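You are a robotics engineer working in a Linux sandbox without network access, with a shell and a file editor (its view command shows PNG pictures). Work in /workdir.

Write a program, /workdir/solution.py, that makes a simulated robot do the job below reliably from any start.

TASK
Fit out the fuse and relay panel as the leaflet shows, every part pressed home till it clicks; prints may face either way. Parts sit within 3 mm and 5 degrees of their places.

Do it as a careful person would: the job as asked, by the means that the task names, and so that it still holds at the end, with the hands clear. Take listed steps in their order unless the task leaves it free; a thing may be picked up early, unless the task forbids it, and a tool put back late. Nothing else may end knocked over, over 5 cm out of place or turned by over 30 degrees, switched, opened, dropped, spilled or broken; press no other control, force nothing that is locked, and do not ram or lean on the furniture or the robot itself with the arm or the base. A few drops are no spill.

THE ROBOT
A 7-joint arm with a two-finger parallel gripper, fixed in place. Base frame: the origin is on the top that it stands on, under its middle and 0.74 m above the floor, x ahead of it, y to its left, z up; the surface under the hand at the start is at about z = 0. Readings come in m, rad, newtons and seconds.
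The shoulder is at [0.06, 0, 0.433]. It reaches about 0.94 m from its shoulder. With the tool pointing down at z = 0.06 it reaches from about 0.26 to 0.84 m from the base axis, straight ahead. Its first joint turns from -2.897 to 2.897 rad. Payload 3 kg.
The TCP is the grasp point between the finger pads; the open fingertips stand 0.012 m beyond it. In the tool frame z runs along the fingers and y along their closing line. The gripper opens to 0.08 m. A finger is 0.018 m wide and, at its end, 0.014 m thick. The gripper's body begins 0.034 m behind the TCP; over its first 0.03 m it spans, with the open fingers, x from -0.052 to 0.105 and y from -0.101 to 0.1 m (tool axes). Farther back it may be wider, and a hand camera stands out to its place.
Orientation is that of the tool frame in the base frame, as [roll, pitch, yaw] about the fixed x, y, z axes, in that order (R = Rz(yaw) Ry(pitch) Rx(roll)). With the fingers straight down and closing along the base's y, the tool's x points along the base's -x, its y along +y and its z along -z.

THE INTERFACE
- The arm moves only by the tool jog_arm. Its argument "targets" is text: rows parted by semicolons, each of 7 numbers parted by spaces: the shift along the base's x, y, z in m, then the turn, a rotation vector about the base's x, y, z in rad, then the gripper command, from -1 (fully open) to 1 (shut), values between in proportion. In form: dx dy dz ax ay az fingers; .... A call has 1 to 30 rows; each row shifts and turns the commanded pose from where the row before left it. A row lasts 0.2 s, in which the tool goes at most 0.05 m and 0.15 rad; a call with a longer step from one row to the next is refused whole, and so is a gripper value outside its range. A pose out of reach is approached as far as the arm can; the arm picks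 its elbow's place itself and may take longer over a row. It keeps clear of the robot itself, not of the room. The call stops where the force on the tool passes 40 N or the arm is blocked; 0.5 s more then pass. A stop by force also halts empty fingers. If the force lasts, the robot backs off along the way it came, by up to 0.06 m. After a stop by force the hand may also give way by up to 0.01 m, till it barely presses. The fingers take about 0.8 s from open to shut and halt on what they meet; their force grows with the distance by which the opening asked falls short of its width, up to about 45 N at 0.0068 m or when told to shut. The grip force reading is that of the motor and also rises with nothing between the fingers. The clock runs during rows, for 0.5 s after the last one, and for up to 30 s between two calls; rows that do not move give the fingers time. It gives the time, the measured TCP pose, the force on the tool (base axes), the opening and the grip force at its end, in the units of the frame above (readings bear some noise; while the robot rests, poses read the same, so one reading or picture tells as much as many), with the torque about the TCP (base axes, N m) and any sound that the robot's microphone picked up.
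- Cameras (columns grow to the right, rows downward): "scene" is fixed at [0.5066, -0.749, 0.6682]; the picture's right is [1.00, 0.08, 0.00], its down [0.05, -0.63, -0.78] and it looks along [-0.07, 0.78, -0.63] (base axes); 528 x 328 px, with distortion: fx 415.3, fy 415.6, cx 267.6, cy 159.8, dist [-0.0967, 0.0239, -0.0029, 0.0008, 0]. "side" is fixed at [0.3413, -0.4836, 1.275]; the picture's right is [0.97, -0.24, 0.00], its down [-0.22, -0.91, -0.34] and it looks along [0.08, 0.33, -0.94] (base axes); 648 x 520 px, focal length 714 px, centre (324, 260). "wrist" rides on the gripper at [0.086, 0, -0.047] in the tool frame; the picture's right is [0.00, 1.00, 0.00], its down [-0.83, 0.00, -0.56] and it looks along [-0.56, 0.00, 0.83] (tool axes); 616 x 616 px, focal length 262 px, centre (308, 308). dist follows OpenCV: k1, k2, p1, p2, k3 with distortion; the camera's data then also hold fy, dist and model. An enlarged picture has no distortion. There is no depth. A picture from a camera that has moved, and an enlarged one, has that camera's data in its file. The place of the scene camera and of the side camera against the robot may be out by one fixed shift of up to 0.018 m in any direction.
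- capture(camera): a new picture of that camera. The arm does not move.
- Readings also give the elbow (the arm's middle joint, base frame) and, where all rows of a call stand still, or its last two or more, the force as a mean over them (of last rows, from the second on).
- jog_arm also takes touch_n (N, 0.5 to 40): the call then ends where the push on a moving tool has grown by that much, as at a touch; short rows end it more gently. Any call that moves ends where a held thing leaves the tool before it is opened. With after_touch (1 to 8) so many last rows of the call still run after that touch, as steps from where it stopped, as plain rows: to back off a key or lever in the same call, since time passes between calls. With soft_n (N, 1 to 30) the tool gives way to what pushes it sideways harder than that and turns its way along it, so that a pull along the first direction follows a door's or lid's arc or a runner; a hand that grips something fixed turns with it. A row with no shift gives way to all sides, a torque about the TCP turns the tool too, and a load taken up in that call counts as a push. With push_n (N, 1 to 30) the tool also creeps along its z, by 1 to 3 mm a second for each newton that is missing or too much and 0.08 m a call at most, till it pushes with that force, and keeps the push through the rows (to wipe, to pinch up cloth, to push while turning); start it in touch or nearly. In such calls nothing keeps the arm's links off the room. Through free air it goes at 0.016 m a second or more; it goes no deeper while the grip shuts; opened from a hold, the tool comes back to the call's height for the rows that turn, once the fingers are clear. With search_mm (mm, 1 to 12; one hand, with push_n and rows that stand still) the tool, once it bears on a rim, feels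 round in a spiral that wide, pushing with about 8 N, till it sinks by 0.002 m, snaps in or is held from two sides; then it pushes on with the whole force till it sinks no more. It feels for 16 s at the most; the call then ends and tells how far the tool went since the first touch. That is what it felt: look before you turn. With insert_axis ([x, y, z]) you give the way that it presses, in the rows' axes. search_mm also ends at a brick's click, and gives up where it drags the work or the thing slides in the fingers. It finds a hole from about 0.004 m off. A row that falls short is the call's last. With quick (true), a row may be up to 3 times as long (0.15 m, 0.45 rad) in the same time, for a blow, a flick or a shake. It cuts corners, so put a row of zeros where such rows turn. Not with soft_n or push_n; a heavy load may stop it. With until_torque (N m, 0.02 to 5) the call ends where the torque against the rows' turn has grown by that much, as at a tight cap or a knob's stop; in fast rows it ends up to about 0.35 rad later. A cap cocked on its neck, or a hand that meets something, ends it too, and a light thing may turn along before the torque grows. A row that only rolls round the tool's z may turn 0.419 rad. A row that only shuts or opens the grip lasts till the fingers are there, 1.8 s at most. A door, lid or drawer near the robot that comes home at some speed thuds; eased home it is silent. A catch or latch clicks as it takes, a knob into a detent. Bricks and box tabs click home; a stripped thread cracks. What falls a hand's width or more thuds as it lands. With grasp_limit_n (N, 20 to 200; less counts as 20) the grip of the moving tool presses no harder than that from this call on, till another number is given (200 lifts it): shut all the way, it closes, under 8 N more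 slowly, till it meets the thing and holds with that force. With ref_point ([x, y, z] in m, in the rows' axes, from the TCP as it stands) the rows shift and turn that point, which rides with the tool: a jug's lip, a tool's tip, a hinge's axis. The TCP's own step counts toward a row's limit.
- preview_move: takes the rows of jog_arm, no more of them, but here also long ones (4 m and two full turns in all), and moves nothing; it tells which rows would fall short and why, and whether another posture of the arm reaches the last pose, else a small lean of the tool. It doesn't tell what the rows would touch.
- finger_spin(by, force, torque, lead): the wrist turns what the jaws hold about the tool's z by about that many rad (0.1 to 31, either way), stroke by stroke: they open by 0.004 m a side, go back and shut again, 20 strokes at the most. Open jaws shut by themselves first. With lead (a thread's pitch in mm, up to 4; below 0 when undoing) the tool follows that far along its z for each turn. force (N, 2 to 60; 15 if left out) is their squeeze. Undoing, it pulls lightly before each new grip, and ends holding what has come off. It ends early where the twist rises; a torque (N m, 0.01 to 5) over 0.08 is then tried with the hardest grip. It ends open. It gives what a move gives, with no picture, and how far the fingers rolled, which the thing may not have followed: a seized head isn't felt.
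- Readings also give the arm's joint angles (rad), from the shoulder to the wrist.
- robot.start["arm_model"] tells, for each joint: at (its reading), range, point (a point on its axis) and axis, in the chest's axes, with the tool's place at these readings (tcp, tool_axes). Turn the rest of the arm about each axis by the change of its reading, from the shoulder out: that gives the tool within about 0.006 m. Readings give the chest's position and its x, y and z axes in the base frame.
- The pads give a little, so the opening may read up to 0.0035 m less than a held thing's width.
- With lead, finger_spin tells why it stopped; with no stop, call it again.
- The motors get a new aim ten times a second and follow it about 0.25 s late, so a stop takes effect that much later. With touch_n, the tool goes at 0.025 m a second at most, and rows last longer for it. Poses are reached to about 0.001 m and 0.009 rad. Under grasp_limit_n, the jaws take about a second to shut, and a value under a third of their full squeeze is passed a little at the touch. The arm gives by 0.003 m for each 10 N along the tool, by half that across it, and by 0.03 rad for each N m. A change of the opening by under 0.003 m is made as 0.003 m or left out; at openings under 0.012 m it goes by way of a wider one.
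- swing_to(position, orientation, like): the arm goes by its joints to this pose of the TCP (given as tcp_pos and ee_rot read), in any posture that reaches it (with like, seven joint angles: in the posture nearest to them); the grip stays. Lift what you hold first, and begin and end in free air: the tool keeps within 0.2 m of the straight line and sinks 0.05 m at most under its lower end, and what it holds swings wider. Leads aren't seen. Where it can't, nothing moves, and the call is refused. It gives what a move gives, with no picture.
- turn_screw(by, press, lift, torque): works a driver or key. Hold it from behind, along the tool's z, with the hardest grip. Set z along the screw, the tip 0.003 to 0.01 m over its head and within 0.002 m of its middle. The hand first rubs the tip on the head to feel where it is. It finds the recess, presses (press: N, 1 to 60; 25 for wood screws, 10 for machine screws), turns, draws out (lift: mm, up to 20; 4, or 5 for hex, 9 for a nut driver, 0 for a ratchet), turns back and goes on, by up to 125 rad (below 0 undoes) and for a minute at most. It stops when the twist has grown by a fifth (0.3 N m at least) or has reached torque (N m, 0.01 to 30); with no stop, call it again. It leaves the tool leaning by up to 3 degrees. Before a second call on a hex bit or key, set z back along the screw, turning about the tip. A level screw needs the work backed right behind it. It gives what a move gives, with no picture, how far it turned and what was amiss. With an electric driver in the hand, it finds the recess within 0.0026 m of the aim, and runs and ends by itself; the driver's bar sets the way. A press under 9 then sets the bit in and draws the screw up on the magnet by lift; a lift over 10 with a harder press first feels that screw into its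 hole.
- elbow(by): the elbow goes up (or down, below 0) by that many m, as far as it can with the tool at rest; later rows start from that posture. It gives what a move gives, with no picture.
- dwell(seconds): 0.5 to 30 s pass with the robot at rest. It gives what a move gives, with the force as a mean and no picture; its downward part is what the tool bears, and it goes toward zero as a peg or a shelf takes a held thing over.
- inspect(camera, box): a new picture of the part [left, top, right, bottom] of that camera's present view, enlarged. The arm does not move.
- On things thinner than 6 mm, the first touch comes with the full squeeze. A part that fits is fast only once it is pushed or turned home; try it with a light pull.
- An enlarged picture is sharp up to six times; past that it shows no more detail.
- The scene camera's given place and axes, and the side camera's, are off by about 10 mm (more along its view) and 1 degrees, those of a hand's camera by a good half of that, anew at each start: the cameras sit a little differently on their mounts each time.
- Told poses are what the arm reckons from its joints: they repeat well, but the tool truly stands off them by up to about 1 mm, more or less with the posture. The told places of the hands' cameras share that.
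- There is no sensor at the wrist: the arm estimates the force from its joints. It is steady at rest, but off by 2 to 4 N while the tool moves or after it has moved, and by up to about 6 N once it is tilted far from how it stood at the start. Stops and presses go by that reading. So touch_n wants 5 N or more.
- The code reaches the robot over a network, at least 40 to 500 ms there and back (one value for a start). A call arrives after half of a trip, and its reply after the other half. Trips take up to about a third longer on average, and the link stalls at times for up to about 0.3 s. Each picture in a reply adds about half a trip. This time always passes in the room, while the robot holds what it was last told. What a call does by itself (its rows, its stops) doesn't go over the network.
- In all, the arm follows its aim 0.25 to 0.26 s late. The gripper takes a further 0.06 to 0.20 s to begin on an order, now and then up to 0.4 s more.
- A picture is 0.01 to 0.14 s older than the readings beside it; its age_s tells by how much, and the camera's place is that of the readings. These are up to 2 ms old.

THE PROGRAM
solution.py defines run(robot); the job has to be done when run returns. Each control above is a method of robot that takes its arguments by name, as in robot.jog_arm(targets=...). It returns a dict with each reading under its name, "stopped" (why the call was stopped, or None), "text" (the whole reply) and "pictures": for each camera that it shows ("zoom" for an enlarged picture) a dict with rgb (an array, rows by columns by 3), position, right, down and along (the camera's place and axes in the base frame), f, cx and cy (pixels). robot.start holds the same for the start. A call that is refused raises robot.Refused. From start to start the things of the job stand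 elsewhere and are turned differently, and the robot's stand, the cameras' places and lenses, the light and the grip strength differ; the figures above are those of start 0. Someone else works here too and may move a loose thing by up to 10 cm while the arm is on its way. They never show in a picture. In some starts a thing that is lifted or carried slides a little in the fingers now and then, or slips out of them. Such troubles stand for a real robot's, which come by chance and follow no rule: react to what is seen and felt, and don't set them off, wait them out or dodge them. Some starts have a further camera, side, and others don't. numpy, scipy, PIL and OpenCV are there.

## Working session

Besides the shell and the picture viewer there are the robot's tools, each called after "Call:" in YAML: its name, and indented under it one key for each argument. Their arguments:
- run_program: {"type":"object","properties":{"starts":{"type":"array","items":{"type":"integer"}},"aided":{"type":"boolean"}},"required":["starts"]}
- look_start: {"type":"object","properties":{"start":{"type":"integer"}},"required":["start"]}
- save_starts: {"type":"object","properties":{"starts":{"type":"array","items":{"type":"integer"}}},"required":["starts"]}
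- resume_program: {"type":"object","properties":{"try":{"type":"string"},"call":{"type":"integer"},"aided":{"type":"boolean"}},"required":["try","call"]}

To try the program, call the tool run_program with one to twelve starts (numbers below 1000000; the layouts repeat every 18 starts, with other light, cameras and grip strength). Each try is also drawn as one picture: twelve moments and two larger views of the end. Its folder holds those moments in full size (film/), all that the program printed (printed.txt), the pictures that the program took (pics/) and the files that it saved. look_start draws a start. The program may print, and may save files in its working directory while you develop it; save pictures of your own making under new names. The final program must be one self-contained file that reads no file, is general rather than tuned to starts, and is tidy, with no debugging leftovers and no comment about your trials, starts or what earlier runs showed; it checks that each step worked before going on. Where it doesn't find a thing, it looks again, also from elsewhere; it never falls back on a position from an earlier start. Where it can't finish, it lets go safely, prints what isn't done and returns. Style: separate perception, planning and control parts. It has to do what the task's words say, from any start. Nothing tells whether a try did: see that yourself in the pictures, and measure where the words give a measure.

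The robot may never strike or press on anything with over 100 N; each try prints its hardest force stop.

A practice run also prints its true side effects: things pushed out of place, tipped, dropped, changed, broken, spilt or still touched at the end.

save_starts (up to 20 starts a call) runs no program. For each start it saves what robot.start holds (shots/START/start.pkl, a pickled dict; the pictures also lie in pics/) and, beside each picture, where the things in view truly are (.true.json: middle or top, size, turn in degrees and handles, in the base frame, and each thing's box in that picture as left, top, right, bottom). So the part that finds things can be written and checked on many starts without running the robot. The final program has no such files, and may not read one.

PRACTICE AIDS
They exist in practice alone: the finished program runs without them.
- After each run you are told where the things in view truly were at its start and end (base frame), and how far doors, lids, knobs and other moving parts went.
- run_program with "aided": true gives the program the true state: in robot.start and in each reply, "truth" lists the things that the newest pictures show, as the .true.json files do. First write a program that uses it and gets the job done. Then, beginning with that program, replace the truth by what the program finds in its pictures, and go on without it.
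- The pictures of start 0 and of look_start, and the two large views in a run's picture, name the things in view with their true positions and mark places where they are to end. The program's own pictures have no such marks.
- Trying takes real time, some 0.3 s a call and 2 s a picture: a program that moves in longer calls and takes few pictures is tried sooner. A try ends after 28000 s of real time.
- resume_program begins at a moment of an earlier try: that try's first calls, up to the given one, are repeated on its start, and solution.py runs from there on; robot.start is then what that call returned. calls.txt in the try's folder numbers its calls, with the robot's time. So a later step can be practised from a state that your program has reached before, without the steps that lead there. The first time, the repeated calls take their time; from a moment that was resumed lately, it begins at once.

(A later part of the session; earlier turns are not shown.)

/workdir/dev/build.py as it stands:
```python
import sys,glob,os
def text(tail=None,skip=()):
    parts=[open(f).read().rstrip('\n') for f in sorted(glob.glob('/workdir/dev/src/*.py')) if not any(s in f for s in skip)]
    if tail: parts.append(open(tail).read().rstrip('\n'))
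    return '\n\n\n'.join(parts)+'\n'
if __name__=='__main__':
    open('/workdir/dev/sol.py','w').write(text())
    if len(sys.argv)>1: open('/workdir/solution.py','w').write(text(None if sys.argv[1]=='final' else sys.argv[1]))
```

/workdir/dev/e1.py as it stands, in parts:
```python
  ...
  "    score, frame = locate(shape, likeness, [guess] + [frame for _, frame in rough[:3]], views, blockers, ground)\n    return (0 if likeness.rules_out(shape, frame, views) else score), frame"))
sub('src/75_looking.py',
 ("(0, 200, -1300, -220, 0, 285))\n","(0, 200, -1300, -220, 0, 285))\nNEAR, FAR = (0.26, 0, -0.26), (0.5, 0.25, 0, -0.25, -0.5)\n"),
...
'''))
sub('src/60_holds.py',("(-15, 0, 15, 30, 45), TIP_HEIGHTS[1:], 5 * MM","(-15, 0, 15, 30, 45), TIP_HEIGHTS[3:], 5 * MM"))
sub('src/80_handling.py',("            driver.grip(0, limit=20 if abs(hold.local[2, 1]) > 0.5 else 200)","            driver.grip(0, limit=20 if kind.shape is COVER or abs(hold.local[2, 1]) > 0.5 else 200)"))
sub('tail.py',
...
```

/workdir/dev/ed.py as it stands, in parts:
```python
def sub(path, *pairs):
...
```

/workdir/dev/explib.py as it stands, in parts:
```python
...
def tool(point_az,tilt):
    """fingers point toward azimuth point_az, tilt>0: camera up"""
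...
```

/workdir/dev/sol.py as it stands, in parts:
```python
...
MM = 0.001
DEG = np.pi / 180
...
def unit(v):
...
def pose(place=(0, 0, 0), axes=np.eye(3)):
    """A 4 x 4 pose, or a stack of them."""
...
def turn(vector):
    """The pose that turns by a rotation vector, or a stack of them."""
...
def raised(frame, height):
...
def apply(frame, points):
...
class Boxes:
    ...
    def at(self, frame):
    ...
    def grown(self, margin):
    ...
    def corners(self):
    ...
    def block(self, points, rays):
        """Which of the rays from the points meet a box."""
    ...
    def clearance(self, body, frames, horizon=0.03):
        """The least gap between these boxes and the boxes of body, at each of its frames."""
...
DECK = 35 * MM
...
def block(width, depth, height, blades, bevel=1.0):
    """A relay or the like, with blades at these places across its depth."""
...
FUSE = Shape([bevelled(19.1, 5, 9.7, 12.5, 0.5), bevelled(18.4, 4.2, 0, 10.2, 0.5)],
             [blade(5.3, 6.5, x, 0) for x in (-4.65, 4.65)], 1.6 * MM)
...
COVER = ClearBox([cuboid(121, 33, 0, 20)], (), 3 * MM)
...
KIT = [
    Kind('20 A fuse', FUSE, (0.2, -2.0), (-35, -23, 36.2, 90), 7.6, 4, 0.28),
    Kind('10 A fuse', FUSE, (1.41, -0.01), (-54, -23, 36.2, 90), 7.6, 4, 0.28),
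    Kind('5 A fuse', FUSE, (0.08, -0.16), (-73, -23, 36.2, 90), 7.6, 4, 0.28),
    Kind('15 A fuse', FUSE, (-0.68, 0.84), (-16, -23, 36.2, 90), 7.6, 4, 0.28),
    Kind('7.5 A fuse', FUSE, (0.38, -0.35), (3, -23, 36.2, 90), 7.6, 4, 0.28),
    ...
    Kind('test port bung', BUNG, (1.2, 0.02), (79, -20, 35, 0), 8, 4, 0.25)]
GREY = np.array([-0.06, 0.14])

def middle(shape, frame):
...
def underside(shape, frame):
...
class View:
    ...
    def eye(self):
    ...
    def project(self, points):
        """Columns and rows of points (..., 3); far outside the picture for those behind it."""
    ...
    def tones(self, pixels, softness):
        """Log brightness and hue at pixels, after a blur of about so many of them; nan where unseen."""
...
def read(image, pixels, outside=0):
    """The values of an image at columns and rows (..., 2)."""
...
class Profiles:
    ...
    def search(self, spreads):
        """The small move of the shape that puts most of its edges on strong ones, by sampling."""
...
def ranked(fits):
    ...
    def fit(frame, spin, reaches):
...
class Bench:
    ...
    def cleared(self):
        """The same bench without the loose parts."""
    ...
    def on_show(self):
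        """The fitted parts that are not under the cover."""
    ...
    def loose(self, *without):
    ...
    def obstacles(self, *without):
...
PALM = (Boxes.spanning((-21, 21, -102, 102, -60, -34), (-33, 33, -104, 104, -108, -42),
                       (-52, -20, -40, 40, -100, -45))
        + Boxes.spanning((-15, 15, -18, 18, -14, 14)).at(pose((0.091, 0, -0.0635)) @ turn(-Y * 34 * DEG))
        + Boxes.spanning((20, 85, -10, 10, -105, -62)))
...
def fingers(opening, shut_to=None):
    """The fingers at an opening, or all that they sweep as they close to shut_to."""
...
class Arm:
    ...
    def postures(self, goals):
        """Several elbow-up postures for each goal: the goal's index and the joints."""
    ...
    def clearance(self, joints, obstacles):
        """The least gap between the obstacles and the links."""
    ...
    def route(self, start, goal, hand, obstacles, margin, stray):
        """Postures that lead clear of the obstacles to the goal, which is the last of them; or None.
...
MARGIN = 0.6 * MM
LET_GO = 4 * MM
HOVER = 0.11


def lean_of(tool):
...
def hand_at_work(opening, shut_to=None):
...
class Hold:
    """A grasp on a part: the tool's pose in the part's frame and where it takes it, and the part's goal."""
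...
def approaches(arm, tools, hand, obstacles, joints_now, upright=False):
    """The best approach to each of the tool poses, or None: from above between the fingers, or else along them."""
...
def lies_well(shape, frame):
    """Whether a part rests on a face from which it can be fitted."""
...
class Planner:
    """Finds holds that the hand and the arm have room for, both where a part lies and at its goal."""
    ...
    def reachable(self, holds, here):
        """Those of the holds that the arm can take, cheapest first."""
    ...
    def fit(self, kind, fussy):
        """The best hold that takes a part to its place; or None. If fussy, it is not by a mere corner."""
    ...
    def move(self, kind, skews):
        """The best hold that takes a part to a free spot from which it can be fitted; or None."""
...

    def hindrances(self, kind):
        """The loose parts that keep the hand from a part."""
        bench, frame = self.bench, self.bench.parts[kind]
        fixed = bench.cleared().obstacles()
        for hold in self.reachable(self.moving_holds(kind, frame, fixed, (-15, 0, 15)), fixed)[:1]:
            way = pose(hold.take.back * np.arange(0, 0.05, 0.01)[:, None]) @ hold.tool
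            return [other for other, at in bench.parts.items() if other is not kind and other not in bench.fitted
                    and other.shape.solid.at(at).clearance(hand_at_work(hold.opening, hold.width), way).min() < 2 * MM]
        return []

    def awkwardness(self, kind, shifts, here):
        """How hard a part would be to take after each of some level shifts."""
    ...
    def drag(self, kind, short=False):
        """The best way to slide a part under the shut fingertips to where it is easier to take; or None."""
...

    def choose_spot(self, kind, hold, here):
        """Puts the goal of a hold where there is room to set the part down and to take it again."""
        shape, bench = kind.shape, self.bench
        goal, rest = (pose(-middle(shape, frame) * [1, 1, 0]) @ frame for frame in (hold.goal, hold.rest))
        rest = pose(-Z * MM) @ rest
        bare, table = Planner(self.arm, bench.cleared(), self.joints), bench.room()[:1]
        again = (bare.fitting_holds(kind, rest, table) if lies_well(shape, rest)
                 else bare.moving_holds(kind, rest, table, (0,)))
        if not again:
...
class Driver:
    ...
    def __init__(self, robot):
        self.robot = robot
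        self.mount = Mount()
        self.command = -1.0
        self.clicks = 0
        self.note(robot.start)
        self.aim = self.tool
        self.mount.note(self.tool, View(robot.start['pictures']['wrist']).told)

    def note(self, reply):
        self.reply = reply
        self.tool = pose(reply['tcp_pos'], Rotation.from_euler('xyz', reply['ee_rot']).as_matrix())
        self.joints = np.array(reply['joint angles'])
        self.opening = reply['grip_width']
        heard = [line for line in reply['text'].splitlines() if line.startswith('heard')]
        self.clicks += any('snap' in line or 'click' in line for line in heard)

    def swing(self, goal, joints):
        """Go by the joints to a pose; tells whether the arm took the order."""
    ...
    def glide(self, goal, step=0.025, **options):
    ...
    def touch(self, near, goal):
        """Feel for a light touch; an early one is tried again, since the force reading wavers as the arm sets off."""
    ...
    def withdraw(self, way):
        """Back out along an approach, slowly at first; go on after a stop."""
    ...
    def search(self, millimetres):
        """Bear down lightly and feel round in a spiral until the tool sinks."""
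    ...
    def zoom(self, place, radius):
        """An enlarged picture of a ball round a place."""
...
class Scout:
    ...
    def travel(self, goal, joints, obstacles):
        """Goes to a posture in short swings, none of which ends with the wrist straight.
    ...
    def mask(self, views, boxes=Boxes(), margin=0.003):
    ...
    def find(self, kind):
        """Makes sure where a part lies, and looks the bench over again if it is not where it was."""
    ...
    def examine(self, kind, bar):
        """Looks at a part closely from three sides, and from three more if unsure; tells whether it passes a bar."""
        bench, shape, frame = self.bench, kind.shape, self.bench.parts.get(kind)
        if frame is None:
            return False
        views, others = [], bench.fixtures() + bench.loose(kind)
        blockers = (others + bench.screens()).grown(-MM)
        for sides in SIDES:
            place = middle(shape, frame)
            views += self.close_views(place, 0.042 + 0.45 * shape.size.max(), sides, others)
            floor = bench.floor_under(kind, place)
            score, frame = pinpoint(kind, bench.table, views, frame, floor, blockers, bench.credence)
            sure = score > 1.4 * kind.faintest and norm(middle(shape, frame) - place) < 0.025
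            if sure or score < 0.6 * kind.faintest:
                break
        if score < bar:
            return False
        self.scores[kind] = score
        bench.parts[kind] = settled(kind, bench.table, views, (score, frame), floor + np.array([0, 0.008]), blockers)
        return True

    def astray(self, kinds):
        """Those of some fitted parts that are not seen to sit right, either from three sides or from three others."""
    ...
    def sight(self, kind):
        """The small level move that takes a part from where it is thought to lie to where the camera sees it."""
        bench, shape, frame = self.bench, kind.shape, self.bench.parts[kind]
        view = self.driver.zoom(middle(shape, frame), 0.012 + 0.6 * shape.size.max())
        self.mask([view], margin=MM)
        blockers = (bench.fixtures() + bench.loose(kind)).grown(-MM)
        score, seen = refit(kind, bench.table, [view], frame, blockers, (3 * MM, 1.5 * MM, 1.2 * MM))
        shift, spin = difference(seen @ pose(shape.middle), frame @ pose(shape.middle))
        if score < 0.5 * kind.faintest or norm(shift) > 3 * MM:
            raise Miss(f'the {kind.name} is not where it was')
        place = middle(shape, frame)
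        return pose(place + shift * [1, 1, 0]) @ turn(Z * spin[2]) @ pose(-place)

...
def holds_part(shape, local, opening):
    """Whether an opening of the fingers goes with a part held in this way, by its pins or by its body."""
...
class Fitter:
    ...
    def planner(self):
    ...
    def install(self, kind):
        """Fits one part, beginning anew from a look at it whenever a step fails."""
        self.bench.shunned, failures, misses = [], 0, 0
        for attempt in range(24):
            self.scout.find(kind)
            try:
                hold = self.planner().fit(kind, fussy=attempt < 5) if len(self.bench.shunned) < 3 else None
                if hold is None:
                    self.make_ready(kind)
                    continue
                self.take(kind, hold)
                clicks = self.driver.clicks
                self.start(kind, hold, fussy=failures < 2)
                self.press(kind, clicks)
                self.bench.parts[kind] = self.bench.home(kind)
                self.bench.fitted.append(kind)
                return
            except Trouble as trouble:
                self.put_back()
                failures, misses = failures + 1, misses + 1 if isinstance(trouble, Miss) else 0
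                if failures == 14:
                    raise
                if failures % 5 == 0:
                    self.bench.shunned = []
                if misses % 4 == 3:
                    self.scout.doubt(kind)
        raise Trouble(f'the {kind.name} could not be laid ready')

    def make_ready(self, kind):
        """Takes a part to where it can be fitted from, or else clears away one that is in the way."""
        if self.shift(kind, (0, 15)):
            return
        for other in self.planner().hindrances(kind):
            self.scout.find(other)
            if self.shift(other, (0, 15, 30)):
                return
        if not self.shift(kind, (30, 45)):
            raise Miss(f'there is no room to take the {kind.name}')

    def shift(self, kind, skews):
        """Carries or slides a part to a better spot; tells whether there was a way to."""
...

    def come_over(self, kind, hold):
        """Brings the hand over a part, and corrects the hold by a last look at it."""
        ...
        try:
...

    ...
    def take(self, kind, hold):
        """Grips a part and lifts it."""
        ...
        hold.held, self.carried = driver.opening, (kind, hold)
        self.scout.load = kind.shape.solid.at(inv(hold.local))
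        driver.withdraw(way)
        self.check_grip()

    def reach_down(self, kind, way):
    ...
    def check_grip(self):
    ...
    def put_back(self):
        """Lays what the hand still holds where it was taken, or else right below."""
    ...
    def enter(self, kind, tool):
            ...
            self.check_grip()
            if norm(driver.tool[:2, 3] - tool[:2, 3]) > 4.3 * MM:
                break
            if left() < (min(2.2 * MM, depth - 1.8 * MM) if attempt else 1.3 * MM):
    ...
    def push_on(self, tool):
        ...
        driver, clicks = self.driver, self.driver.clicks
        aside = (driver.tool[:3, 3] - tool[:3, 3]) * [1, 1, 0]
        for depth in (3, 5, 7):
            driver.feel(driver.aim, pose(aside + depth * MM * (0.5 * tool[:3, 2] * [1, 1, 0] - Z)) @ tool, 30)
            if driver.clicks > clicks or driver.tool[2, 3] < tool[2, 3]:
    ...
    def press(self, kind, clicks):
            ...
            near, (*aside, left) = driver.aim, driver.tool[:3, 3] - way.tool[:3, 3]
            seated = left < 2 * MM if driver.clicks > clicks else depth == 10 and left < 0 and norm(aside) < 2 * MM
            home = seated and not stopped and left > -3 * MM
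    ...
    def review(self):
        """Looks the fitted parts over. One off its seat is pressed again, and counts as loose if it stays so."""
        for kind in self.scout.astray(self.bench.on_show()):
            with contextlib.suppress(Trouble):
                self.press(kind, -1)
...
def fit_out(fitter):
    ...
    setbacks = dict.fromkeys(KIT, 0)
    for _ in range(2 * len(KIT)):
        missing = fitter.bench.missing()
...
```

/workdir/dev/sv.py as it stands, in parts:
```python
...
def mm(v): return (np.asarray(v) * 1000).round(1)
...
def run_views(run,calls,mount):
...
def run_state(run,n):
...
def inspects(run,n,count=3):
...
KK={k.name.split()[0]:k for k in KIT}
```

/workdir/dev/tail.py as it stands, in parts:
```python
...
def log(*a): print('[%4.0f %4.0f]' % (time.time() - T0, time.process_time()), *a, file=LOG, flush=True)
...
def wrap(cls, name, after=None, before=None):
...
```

```bash
cd /workdir/dev; python3 - <<'E'
from ed import sub
sub('src/70_driver.py',("        self.clicks = 0\n","        self.clicks, self.popped = 0, False\n"),
("""        self.clicks += any('snap' in line or 'click' in line for line in heard)
""","""        self.clicks += any('snap' in line or 'click' in line for line in heard)
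        self.popped |= any('pop' in line for line in heard)
"""))
sub('src/75_looking.py',('''        """The small level move that takes a part from where it is thought to lie to where the camera sees it."""
        bench, shape, frame = self.bench, kind.shape, self.bench.parts[kind]
        view = self.driver.zoom(middle(shape, frame), 0.012 + 0.6 * shape.size.max())
        self.mask([view], margin=MM)
''','''        """The small level move that takes a part from where it is thought to lie to where the camera sees it.

        There is none if the fingers hide the part.
        """
        bench, shape, frame = self.bench, kind.shape, self.bench.parts[kind]
        place = middle(shape, frame)
        view = self.driver.zoom(place, 0.012 + 0.6 * shape.size.max())
        self.mask([view], margin=MM)
        if np.isnan(view.tones(view.project(place[None]), 1)).any():
            return np.eye(4)
'''),('''        place = middle(shape, frame)
        return pose(place + shift''','''        return pose(place + shift'''))
sub('src/60_holds.py',('''    def hindrances(self, kind):''','''    def sidestep(self, kind, hold):
        """The small level shift that frees a fuse in the hand whose blades may catch under a fitted part's head."""
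        bench = self.bench
        shifts = pose(np.array([0 * X, X, -X, Y, -Y]) @ bench.panel[:3, :3].T * 4 * MM)
        gaps = bench.cleared().loose().clearance(kind.shape.solid, shifts @ bench.parts[kind], 2.5 * MM)
        room = bench.obstacles(kind).clearance(hand_at_work(hold.width), shifts @ hold.tool, 0)
        return shifts[np.argmax(gaps + room - 0.3 * norm(shifts[:, :3, 3], axis=1))]

    def hindrances(self, kind):'''))
sub('src/80_handling.py',('''        """Fits one part, beginning anew from a look at it whenever a step fails."""
        self.bench.shunned, failures, misses = [], 0, 0
        for attempt in range(24):
''','''        """Fits one part, beginning anew from a look at it whenever a step fails.

        It breaks off once something has been heard to pop out of the panel, so that this is seen to first.
        """
        self.bench.shunned, failures, misses = [], 0, 0
        for attempt in range(24):
            if self.driver.popped:
                return
'''),
('''        self.scout.load = kind.shape.solid.at(inv(hold.local))
''','''        self.scout.load = kind.shape.solid.at(inv(hold.local))
        if kind.shape is FUSE and self.bench.parts[kind][2, 3] > DECK - 3 * MM:
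            driver.glide(self.planner().sidestep(kind, hold) @ driver.aim, 2 * MM)
'''),
('''            if norm(driver.tool[:2, 3] - tool[:2, 3]) > 4.3 * MM:
''','''            aside = (driver.tool[:3, 3] - tool[:3, 3]) * [1, 1, 0]
            if norm(aside) > 4.3 * MM or abs(aside @ tool[:3, 1]) > 3 * MM:
'''),
("seated = left < 2 * MM if driver.clicks > clicks else depth == 10 and left < 0 and norm(aside) < 2 * MM",
 "seated = left < 2.8 * MM if driver.clicks > clicks else depth == 10 and left < 0 and norm(aside) < 2 * MM"),
('''        for kind in self.scout.astray(self.bench.on_show()):
''','''        self.driver.popped = False
        for kind in self.scout.astray(self.bench.on_show()):
'''))
sub('src/90_job.py',("range(2 * len(KIT))","range(3 * len(KIT))"))
E
python3 build.py; awk 'length>120{print FILENAME": "FNR": "$0}' sol.py
cat > t_x.py <<'E'
from sv import *
for run,n,name in (('042_start1051',343,'7.5'),('040_start1029',580,'5'),('042_start1048',227,'5'),('042_start1049',146,'20')):
    b,m,arm,q=run_state(run,n); k=KK[name]; P=Planner(arm,b,q)
    h=P.fit(k,True) or P.move(k,(0,15)); print(run,mm(middle(k.shape,inv(b.panel)@b.parts[k])),mm(b.parts[k][2,3]),mm(P.sidestep(k,h)[:3,3]@b.panel[:3,:3]))
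# how often the middle is hidden in the last look
import re
hid=[];tot=0
for d in sorted(glob.glob('/workdir/runs/04[12]*')):
    run=d.split('/')[-1]; L=open(d+'/log.txt').read().splitlines(); ops={}
    for l in open(d+'/calls2.txt'):
        mo=re.search(r' w (\S+) ',l); ops[int(l.split()[0])]=float(mo.group(1))
    for l in L:
        mo=re.search(r'#\d+ (take|slide) (.*?) (FIT|move|lean)',l)
        if mo: k=[x for x in KIT if x.name==mo.group(2)][0]; how=mo.group(1); n0=int(re.search(r'#(\d+)',l).group(1))
        mo=re.search(r'#(\d+)  sight (\S+)',l)
        if mo:
            n=int(mo.group(1)); c=inspects(run,n,1)[0]; b,m,arm,q=run_state(run,n0); v,=run_views(run,[c],m); v.opening=ops[max(i for i in ops if i<=c)]
            tot+=1
            if (fingers(v.opening)+PALM[:2]).grown(2*MM).at(v.tool).block(v.eye[None],(middle(k.shape,b.parts[k])-v.eye)[None])[0]: hid.append((run[-4:],n,k.name,how,mo.group(2)))
print(tot,len(hid),hid[:30])
E
time OMP_NUM_THREADS=1 python3 t_x.py
```

```text
042_start1051 [ -2.  -20.   37.3] 37.1 [4. 0. 0.]
040_start1029 [-73.  -23.   42.4] 35.8 [4. 0. 0.]
042_start1048 [-74.1 -22.2  43.8] 37.0 [0. 0. 0.]
042_start1049 [-34.5 -23.1  43.7] 35.7 [0. 0. 0.]
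473 15 [('1041', 128, '10 A fuse', 'slide', 'TROUBLE'), ('1048', 291, '15 A fuse', 'slide', '0.48'), ('1054', 400, '30 A fuse', 'slide', 'TROUBLE'), ('1054', 412, '30 A fuse', 'slide', 'TROUBLE'), ('1054', 425, '30 A fuse', 'slide', 'TROUBLE'), ('1054', 511, '30 A fuse', 'slide', 'TROUBLE'), ('1054', 524, '30 A fuse', 'slide', 'TROUBLE'), ('1054', 536, '30 A fuse', 'slide', 'TROUBLE'), ('1054', 549, '30 A fuse', 'slide', 'TROUBLE'), ('1054', 642, '30 A fuse', 'slide', 'TROUBLE'), ('1054', 655, '30 A fuse', 'slide', 'TROUBLE'), ('1054', 668, '30 A fuse', 'slide', 'TROUBLE'), ('1054', 680, '30 A fuse', 'slide', 'TROUBLE'), ('1054', 775, '30 A fuse', 'slide', 'TROUBLE'), ('1054', 788, '30 A fuse', 'slide', 'TROUBLE')]
real	0m14.744s
user	0m11.207s
sys	0m0.614s
```

```bash
cd /workdir/dev; rm -rf src_043; cp -r src src_043; python3 - <<'E'
from ed import sub
sub('src/20_kit.py',("GREY = np.array","LID, = [kind for kind in KIT if kind.shape is COVER]\nGREY = np.array"))
sub('src/60_holds.py',("HOVER = 0.11\n","HOVER = 0.11\nRAKE = pose((-45 * MM, 0, 4 * MM)) @ turn(X * np.pi) @ turn(Y * 36 * DEG) @ pose((9 * MM, 0, -12 * MM))\n"),
('''    def choose_spot(self''','''    def stroke(self, kind):
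        """The approaches to both ends of a stroke with the cover held over a fuse, which fetches that; or None."""
        frame, there = self.bench.parts[kind], self.bench.obstacles(kind, LID)
        place = apply(frame, kind.shape.corners).reshape(-1, 3)
        place = [*(place.min(axis=0) + place.max(axis=0))[:2] / 2, underside(kind.shape, frame) + MM]
        covers = pose(place) @ turn(Z * np.arange(0, 360, 10)[:, None] * DEG) @ pose(-X * 38 * MM)
        pulls, hand = -0.09 * covers[:, :3, 0], hand_at_work(COVER.size[1]) + COVER.solid.at(inv(RAKE))
        *awkward, now = self.awkwardness(kind, np.vstack([pulls, 0 * X]), there)
        for n in np.argsort(awkward)[:np.sum(np.less(awkward, now - 0.1))]:
            way = pose(np.linspace(0, 1, 10)[:, None] * pulls[n]) @ covers[n] @ RAKE
            if there.clearance(hand, way).min() > MARGIN:
                ends = approaches(self.arm, way[[0, -1]], hand, there, self.joints, upright=True)
                if all(ends):
                    return ends
        return None

    def rake(self):
        """The best hold on the cover by one of its ends; or None."""
        frame, width = self.bench.parts[LID], COVER.size[1]
        holds = [Hold(end @ RAKE, frame @ end @ RAKE, width, width + 7 * MM, None, 0)
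                 for end in (np.eye(4), turn(Z * np.pi)) if lies_well(COVER, frame)]
        return next(iter(self.reachable(holds, self.bench.obstacles(LID))), None)

    def choose_spot(self'''))
sub('src/80_handling.py',('''        if not self.shift(kind, (30, 45)):
''','''        if not self.shift(kind, (30, 45)) and not self.fetch(kind):
'''),('''    def come_over(self''','''    def fetch(self, kind):
        """Draws in a fuse that the hand cannot get at by putting the cover over it; tells whether there was a way to."""
        driver, bench = self.driver, self.bench
        stroke = self.planner().stroke(kind) if kind.shape is FUSE and LID not in bench.fitted else None
        if stroke is None:
            return False
        self.scout.find(LID)
        hold, (down, up) = self.planner().rake(), stroke
        if hold is None:
            return self.shift(LID, (0, 15, 30))
        self.take(LID, hold)
        self.scout.travel(down.hover, down.joints, bench.obstacles(LID))
        self.check_grip()
        dip = turn(Y * -1.5 * DEG)
        driver.touch(raised(down.tool, 0.015) @ dip, down.tool @ dip)
        if driver.glide(raised(up.tool, driver.aim[2, 3] - up.tool[2, 3]) @ dip, 5 * MM):
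            bench.parts[kind] = pose(0.88 * (up.tool - down.tool)[:3, 3]) @ bench.parts[kind]
        driver.withdraw(up)
        self.put_back()
        bench.shunned = []
        return True

    def come_over(self'''))
E
python3 build.py; awk 'length>120{print FILENAME": "FNR": "$0}' sol.py; sed -n '/^class Shape/,$p' src/15_shape.py; sed -n '/^def pose/,/^def apply/p' src/10_geometry.py
cat > t_x.py <<'E'
from sv import *
import time
for run,n,name in (('041_start1041',185,'10'),('042_start1049',599,'30'),('042_start1054',395,'30'),('042_start1051',566,'15')):
    b,m,arm,q=run_state(run,n); k=KK[name]; P=Planner(arm,b,q); t=time.time()
    s=P.stroke(k); print(run,mm(middle(k.shape,b.parts[k])),s and [(mm(w.tool[:3,3]),w.tool[:3,2].round(2),round(w.cost,1),w.joints.round(2)) for w in s],round(time.time()-t,1))
    h=P.rake(); print('  cover',b.parts[LID][2,:3].round(2),mm(b.parts[LID][:3,3]),h and (mm(h.tool[:3,3]),h.take.cost,h.take.back))
print(COVER.solid.clearance(PALM,RAKE[None]), lean_of(RAKE)/DEG, lean_of(RAKE@turn(Y*-1.5*DEG))/DEG, mm(apply(RAKE@turn(Y*-1.5*DEG)@inv(RAKE),np.array([[.06,0,0],[-.06,0,0]]))))
E
OMP_NUM_THREADS=1 python3 t_x.py; ls -l --time-style=full-iso ../runs/042*/calls2.txt ../runs/042*/shot_0[56]*stock.pkl | awk '{print $7,$9}' | cut -c1-8,19-
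```

```text
sol.py: 2293:         """Draws in a fuse that the hand cannot get at by putting the cover over it; tells whether there was a way to."""
class Shape:
    """A thing made of convex pieces, each given by its corners, and points along their edges."""

    def __init__(self, body, pins=(), spacing=2 * MM):
        pieces = [*body, *pins]
        hulls = [ConvexHull(corners) for corners in pieces]
        self.planes = [np.unique(hull.equations.round(7), axis=0) for hull in hulls]
        self.solid = Boxes.spanning(*[np.transpose([hull.min_bound, hull.max_bound]) / MM for hull in hulls])
        self.body, self.corners = self.solid[:len(body)], np.concatenate(pieces)
        low, high = np.concatenate(body).min(axis=0), np.concatenate(body).max(axis=0)
        self.size, self.middle = high - low, (low + high) / 2
        rows = [(*row, n >= len(body)) for n, hull in enumerate(hulls) for row in edge_points(hull, spacing)]
        points, _, ones, twos, _ = map(np.array, zip(*rows))
        probes = points + unit(ones + twos) * 0.15 * MM
        free = np.all([np.any(probes @ planes[:, :3].T + planes[:, 3] > 0, axis=1) for planes in self.planes], axis=0)
        self.points, self.alongs, self.ones, self.twos, self.on_pin = (np.array(item)[free] for item in zip(*rows))
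        self.sharp = (np.sum(self.ones * self.twos, axis=1) < 0.9) & ~self.on_pin

    def bearing(self, axis):
        """The middle and the half sides of the patch that a finger bears on, as it closes along an axis."""
        heights = self.corners @ np.abs(axis)
        patch = self.corners[heights < heights.min() + 0.6 * MM]
        return (patch.max(axis=0) + patch.min(axis=0)) / 2, np.maximum(np.ptp(patch, axis=0) / 2, 1.2 * MM)

    def edges(self, eye):
        """The edges seen from an eye: places, directions along and across, which are outlines, which pins."""
        rays = unit(eye - self.points)
        one, two = np.sum(self.ones * rays, axis=1) > 0, np.sum(self.twos * rays, axis=1) > 0
        seen = np.flatnonzero(((one != two) | (one & self.sharp)) & (np.abs(np.sum(self.alongs * rays, axis=1)) < 0.93))
        rays, places, alongs = rays[seen], self.points[seen], self.alongs[seen]
        outward, across = unit(self.ones + self.twos)[seen], unit(np.cross(alongs, rays))
        across *= np.sign(np.sum(across * outward, axis=1))[:, None]
        rim = (one != two)[seen]
        probes = places + (across * rim[:, None] + outward) * 0.1 * MM
        bare = np.ones(len(seen), bool)
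        for planes in self.planes:
            slope = rays @ planes[:, :3].T + 1e-12
            reach = -(probes @ planes[:, :3].T + planes[:, 3]) / slope
            enter, leave = np.where(slope < 0, reach, -1).max(axis=1), np.where(slope > 0, reach, 1).min(axis=1)
            rim &= enter > leave
            bare &= (enter > leave) | (leave < 0)
        return places[bare], alongs[bare], across[bare], rim[bare], self.on_pin[seen][bare]


class ClearBox(Shape):
    """A long, clear box, of which only the face toward the eye shows well."""

    def edges(self, eye):
        toward = (eye - self.middle) * [0, 1, 1]
        facing = np.sign(toward) * (np.arange(3) == np.abs(toward).argmax())
        seen = (self.ones + self.twos) @ facing > 0.9
        places, alongs, outward = self.points[seen], self.alongs[seen], (self.ones + self.twos)[seen] - facing
        across = unit(np.cross(alongs, eye - places))
        across *= np.sign(np.sum(across * outward, axis=1))[:, None]
        return places, alongs, across, np.ones(len(places), bool), np.zeros(len(places), bool)


def edge_points(hull, spacing):
    """Points on a hull's edges, each with the edge's direction and the normals of its two faces."""
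    normals = hull.equations[:, :3]
    for face, corner in np.ndindex(len(normals), 3):
        other = hull.neighbors[face, corner]
        if face < other and normals[face] @ normals[other] < 0.999:
            a, b = hull.points[np.delete(hull.simplices[face], corner)]
            count = int(norm(b - a) / spacing + 0.3)
            for n in range(count):
                yield a + (b - a) * (n + 0.5) / count, unit(b - a), normals[face], normals[other]


def cuboid(width, depth, low, high, x=0.0, y=0.0):
    """Corners, from sizes in millimetres."""
    return (CORNERS * [width, depth, high - low] / 2 + [x, y, (low + high) / 2]) * MM


def bevelled(width, depth, low, high, bevel):
    return np.concatenate([cuboid(width, depth - 2 * bevel, low + bevel, high - bevel),
                           cuboid(width - 2 * bevel, depth, low + bevel, high - bevel),
                           cuboid(width - 2 * bevel, depth - 2 * bevel, low, high)])


def blade(width, length, x, y):
    return np.concatenate([cuboid(width, 0.7, 2 - length, 0, x, y), cuboid(width - 1.7, 0.7, -length, 0, x, y)])


def turned(*rings):
    """Corners of a round piece, from the radius and the height of each ring in millimetres."""
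    angles = np.arange(24) * np.pi / 12
    return np.array([(r * np.cos(a), r * np.sin(a), z) for r, z in rings for a in angles]) * MM
def pose(place=(0, 0, 0), axes=np.eye(3)):
    """A 4 x 4 pose, or a stack of them."""
    place, axes = np.asarray(place, float), np.asarray(axes, float)
    result = np.zeros(np.broadcast_shapes(place.shape[:-1], axes.shape[:-2]) + (4, 4))
    result[..., :3, :3], result[..., :3, 3], result[..., 3, 3] = axes, place, 1
    return result


def turn(vector):
    """The pose that turns by a rotation vector, or a stack of them."""
    vector = np.asarray(vector, float)
    axes = Rotation.from_rotvec(vector.reshape(-1, 3)).as_matrix()
    return pose(axes=axes.reshape(vector.shape[:-1] + (3, 3)))


def flat_pose(x, y, yaw, z=0.0):
    return pose((x, y, z)) @ turn(Z * yaw)


def raised(frame, height):
    return pose(Z * height) @ frame


def nudged(frame, step):
    """The frame after a shift step[:3] and a turn step[3:], both in its own axes."""
    step = np.asarray(step, float)
    return frame @ pose(step[..., :3]) @ turn(step[..., 3:])


def apply(frame, points):
041_start1041 [846.5 377.3   2.6] None 0.2
  cover [-0.    0.04  1.  ] [579.2 517.3   7.8] (array([538.8, 498. ,  26.8]), np.float64(0.23786077054953522), array([ 0.018, -0.039,  0.999]))
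042_start1049 [155.6  24.3   0.6] None 0.3
  cover [-0.   -0.01  1.  ] [352.2  22.3  -1.6] (array([393.4,  39.8,  17.3]), np.float64(0.04766219423633796), array([-0.003,  0.007,  1.   ]))
042_start1054 [502.6 488.8   2.5] None 0.2
  cover [0.01 0.02 1.  ] [590.8 164.6  -0.2] (array([563.9, 128.6,  18.5]), np.float64(0.43545719804336325), array([ 0.014, -0.01 ,  1.   ]))
042_start1051 [473.6 308.   45.3] None 0.2
  cover [-0. -0.  1.] [385.7 467.9   0. ] None
[0.024] 36.0 34.5 [[ 59.5  -0.   -2.7]
 [-60.5   0.    0.4]]
02:46:12 ../runs/042_start1048/calls2.txt
02:14:03 ../runs/042_start1048/shot_060_stock.pkl
03:02:20 ../runs/042_start1049/calls2.txt
02:13:23 ../runs/042_start1049/shot_063_stock.pkl
02:41:03 ../runs/042_start1050/calls2.txt
02:13:36 ../runs/042_start1050/shot_057_stock.pkl
03:05:54 ../runs/042_start1051/calls2.txt
02:12:15 ../runs/042_start1051/shot_060_stock.pkl
02:37:27 ../runs/042_start1052/calls2.txt
02:13:46 ../runs/042_start1052/shot_063_stock.pkl
02:36:30 ../runs/042_start1053/calls2.txt
02:13:52 ../runs/042_start1053/shot_062_stock.pkl
03:01:03 ../runs/042_start1054/calls2.txt
02:13:53 ../runs/042_start1054/shot_067_stock.pkl
02:41:22 ../runs/042_start1055/calls2.txt
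02:13:59 ../runs/042_start1055/shot_062_stock.pkl
02:37:34 ../runs/042_start1056/calls2.txt
02:12:38 ../runs/042_start1056/shot_061_stock.pkl
02:59:40 ../runs/042_start1057/calls2.txt
02:13:58 ../runs/042_start1057/shot_056_stock.pkl
```

```bash
cd /workdir/dev; cat > t_y.py <<'E'
from sv import *
b,m,arm,q=run_state('041_start1041',185); kind=KK['10']; P=Planner(arm,b,q)
frame, there = b.parts[kind], b.obstacles(kind, LID)
place = apply(frame, kind.shape.corners).reshape(-1, 3)
place = [*(place.min(axis=0) + place.max(axis=0))[:2] / 2, underside(kind.shape, frame) + MM]; print(place,b.panel[2,3])
covers = pose(place) @ turn(Z * np.arange(0, 360, 10)[:, None] * DEG) @ pose(-X * 38 * MM)
pulls, hand = -0.09 * covers[:, :3, 0], hand_at_work(COVER.size[1]) + COVER.solid.at(inv(RAKE))
*awkward, now = P.awkwardness(kind, np.vstack([pulls, 0 * X]), there); print(np.round(awkward,1),now)
for n in np.argsort(awkward)[:6]:
    way = pose(np.linspace(0, 1, 10)[:, None] * pulls[n]) @ covers[n] @ RAKE
    print(n,mm(there.clearance(hand, way)),[bool(w) for w in approaches(arm, way[[0, -1]], hand, there, q, upright=True)],len(arm.postures(way[:1])[0]))
E
OMP_NUM_THREADS=1 python3 t_y.py
```

```text
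[np.float64(0.8462979082913433), np.float64(0.37469273366068107), np.float64(0.0012225225381454533)] 0.00022252253814545326
[ 2.2  2.1  2.1  2.1  2.1  2.3  2.5  2.6  3.1  3.7  4.4  4.9  5.4  5.7  6.9 11.  11.  10.9  6.7  6.1  6.2  6.1  6.   5.6  5.3  5.   4.6  4.   3.8  3.6  3.3  3.1  2.9  2.7  2.5  2.3] 3.368622433204158
3 [-10.7 -20.2 -29.8 -39.3 -46.2 -51.  -51.1 -48.5 -47.7 -45.1] [False, False] 3
2 [-10.  -14.3 -18.6 -22.9 -26.3 -23.4 -22.5 -18.9 -15.3 -11.3] [False, False] 3
1 [ 1.   1.  -0.7 -0.9 -0.5  1.   1.   1.   1.   1. ] [True, True] 4
4 [  0.8  -9.1 -19.  -28.9 -38.9 -48.8 -58.7 -68.6 -78.5 -80.2] [False, False] 4
0 [ 1.   1.   1.   1.  -0.7 -6.2 -6.2 -6.2 -6.2 -6.2] [True, False] 4
5 [  1.   -4.2 -14.2 -24.2 -34.2 -44.2 -54.2 -60.  -66.1 -76.1] [False, False] 4
```

```bash
cd /workdir/dev; python3 - <<'E'
from ed import sub
s=open('src/60_holds.py').read()
a=s.index("        place = apply(frame, kind.shape.corners).reshape(-1, 3)"); b=s.index("    def rake(self):")
s=s[:a]+'''        corners, hand = apply(frame, kind.shape.corners), hand_at_work(COVER.size[1]) + COVER.solid.at(inv(RAKE))
        place = [*(corners.min(axis=0) + corners.max(axis=0))[:2] / 2, corners[:, 2].min() + 1.5 * MM]
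        yaws = turn(Z * np.arange(0, 360, 10)[:, None] * DEG)
        tools, pulls = pose(place) @ yaws @ pose(-X * 38 * MM) @ RAKE, 0.09 * yaws[:, :3, 0]
        downs = filter(None, approaches(self.arm, tools, hand, there, self.joints, upright=True))
        *awkward, now = self.awkwardness(kind, np.vstack([pulls, 0 * X]), there)
        options = [(cost + down.cost + unit(pull) @ down.tool[:3, 2], down, pull)
                   for down in downs for cost, pull in zip(awkward, pulls) if cost < now - 0.1]
        for _, down, pull in ranked(options)[::-1]:
            way = pose(np.linspace(0, 1, 10)[:, None] * pull) @ down.tool
            if there.clearance(hand, way).min() > MARGIN:
                up, = approaches(self.arm, way[-1:], hand, there, down.joints, upright=True)
                if up:
                    return down, up
        return None

'''+s[b:]
open('src/60_holds.py','w').write(s)
sub('src/80_handling.py',('"""Draws in a fuse that the hand cannot get at by putting the cover over it; tells whether there was a way to."""','"""Draws in a fuse that the hand cannot get at with the cover put over it; tells whether there was a way to."""'),
('''        dip = turn(Y * -1.5 * DEG)
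        driver.touch(raised(down.tool, 0.015) @ dip, down.tool @ dip)
        if driver.glide(raised(up.tool, driver.aim[2, 3] - up.tool[2, 3]) @ dip, 5 * MM):
            bench.parts[kind] = pose(0.88 * (up.tool - down.tool)[:3, 3]) @ bench.parts[kind]
''','''        nose_down, pull = down.tool @ turn(-Y * 1.3 * DEG), (up.tool - down.tool)[:3, 3]
        driver.touch(raised(nose_down, 0.015), nose_down)
        if driver.glide(pose(pull) @ driver.aim, 5 * MM):
            bench.parts[kind] = pose(0.88 * pull) @ bench.parts[kind]
'''))
E
grep -n -A3 '^def ranked' src/*.py; python3 build.py; awk 'length>120{print FILENAME": "FNR": "$0}' sol.py; OMP_NUM_THREADS=1 python3 t_x.py
cat > t_y.py <<'E'
from sv import *
b,m,arm,q=run_state('041_start1041',185); k=KK['10']; P=Planner(arm,b,q)
down,up=P.stroke(k); h=P.rake()
hand=PALM+fingers(0.033)+COVER.solid.at(inv(h.local))
print('route',arm.route(h.take.joints,down.joints,hand,b.obstacles(LID),0.02,0.16) is not None, arm.route(up.joints,h.take.joints,hand,b.obstacles(LID),0.02,0.16) is not None, holds_part(COVER,h.local,0.0325))
b.parts[k]=pose(0.88*(up.tool-down.tool)[:3,3])@b.parts[k]; print(mm(middle(k.shape,b.parts[k])),P.move(k,(0,15)),P.drag(k))
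E
OMP_NUM_THREADS=1 python3 t_y.py
```

```text
src/34_fit.py:258:def ranked(fits):
src/34_fit.py-259-    return sorted(fits, key=lambda fit: -fit[0])
src/34_fit.py-260-
src/34_fit.py-261-
041_start1041 [846.5 377.3   2.6] [(array([763.5, 374.7,  20.7]), array([ 0.59, -0.  , -0.81]), np.float64(0.1), array([ 0.71,  1.08, -0.3 ,  1.39, -0.51,  0.19, -2.03])), (array([685.6, 329.7,  20.7]), array([ 0.59, -0.  , -0.81]), np.float64(0.2), array([ 1.02,  0.97, -0.53,  1.86,  0.11, -0.08, -2.45]))] 0.2
  cover [-0.    0.04  1.  ] [579.2 517.3   7.8] (array([538.8, 498. ,  26.8]), np.float64(0.23786077054953522), array([ 0.018, -0.039,  0.999]))
042_start1049 [155.6  24.3   0.6] None 0.2
  cover [-0.   -0.01  1.  ] [352.2  22.3  -1.6] (array([393.4,  39.8,  17.3]), np.float64(0.04766219423633796), array([-0.003,  0.007,  1.   ]))
042_start1054 [502.6 488.8   2.5] None 0.2
  cover [0.01 0.02 1.  ] [590.8 164.6  -0.2] (array([563.9, 128.6,  18.5]), np.float64(0.43545719804336325), array([ 0.014, -0.01 ,  1.   ]))
042_start1051 [473.6 308.   45.3] None 0.2
  cover [-0. -0.  1.] [385.7 467.9   0. ] None
[0.024] 36.0 34.5 [[ 59.5  -0.   -2.7]
 [-60.5   0.    0.4]]
route True True True
[777.9 337.7   2.6] None <sol.Hold object at 0x7f89542435f0>
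```

```bash
cd /workdir/dev; cat >> tail.py <<'E'

wrap(Fitter, 'fetch', lambda s, r, k: log('#%d FETCH' % SPY.n, k.name, r))
wrap(Planner, 'sidestep', lambda s, r, k, h: log('#%d SIDESTEP' % SPY.n, mm(r[:3, 3])))
E
python3 build.py tail.py; python3 -c "import ast;ast.parse(open('/workdir/solution.py').read())"; cd /tmp && python3 -c "
import sys; sys.path.insert(0,'/workdir'); import solution; print('ok')"; rm -rf /workdir/__pycache__; cd /workdir/dev; rm -rf src_043; cp -r src src_043
```

```text
ok
```

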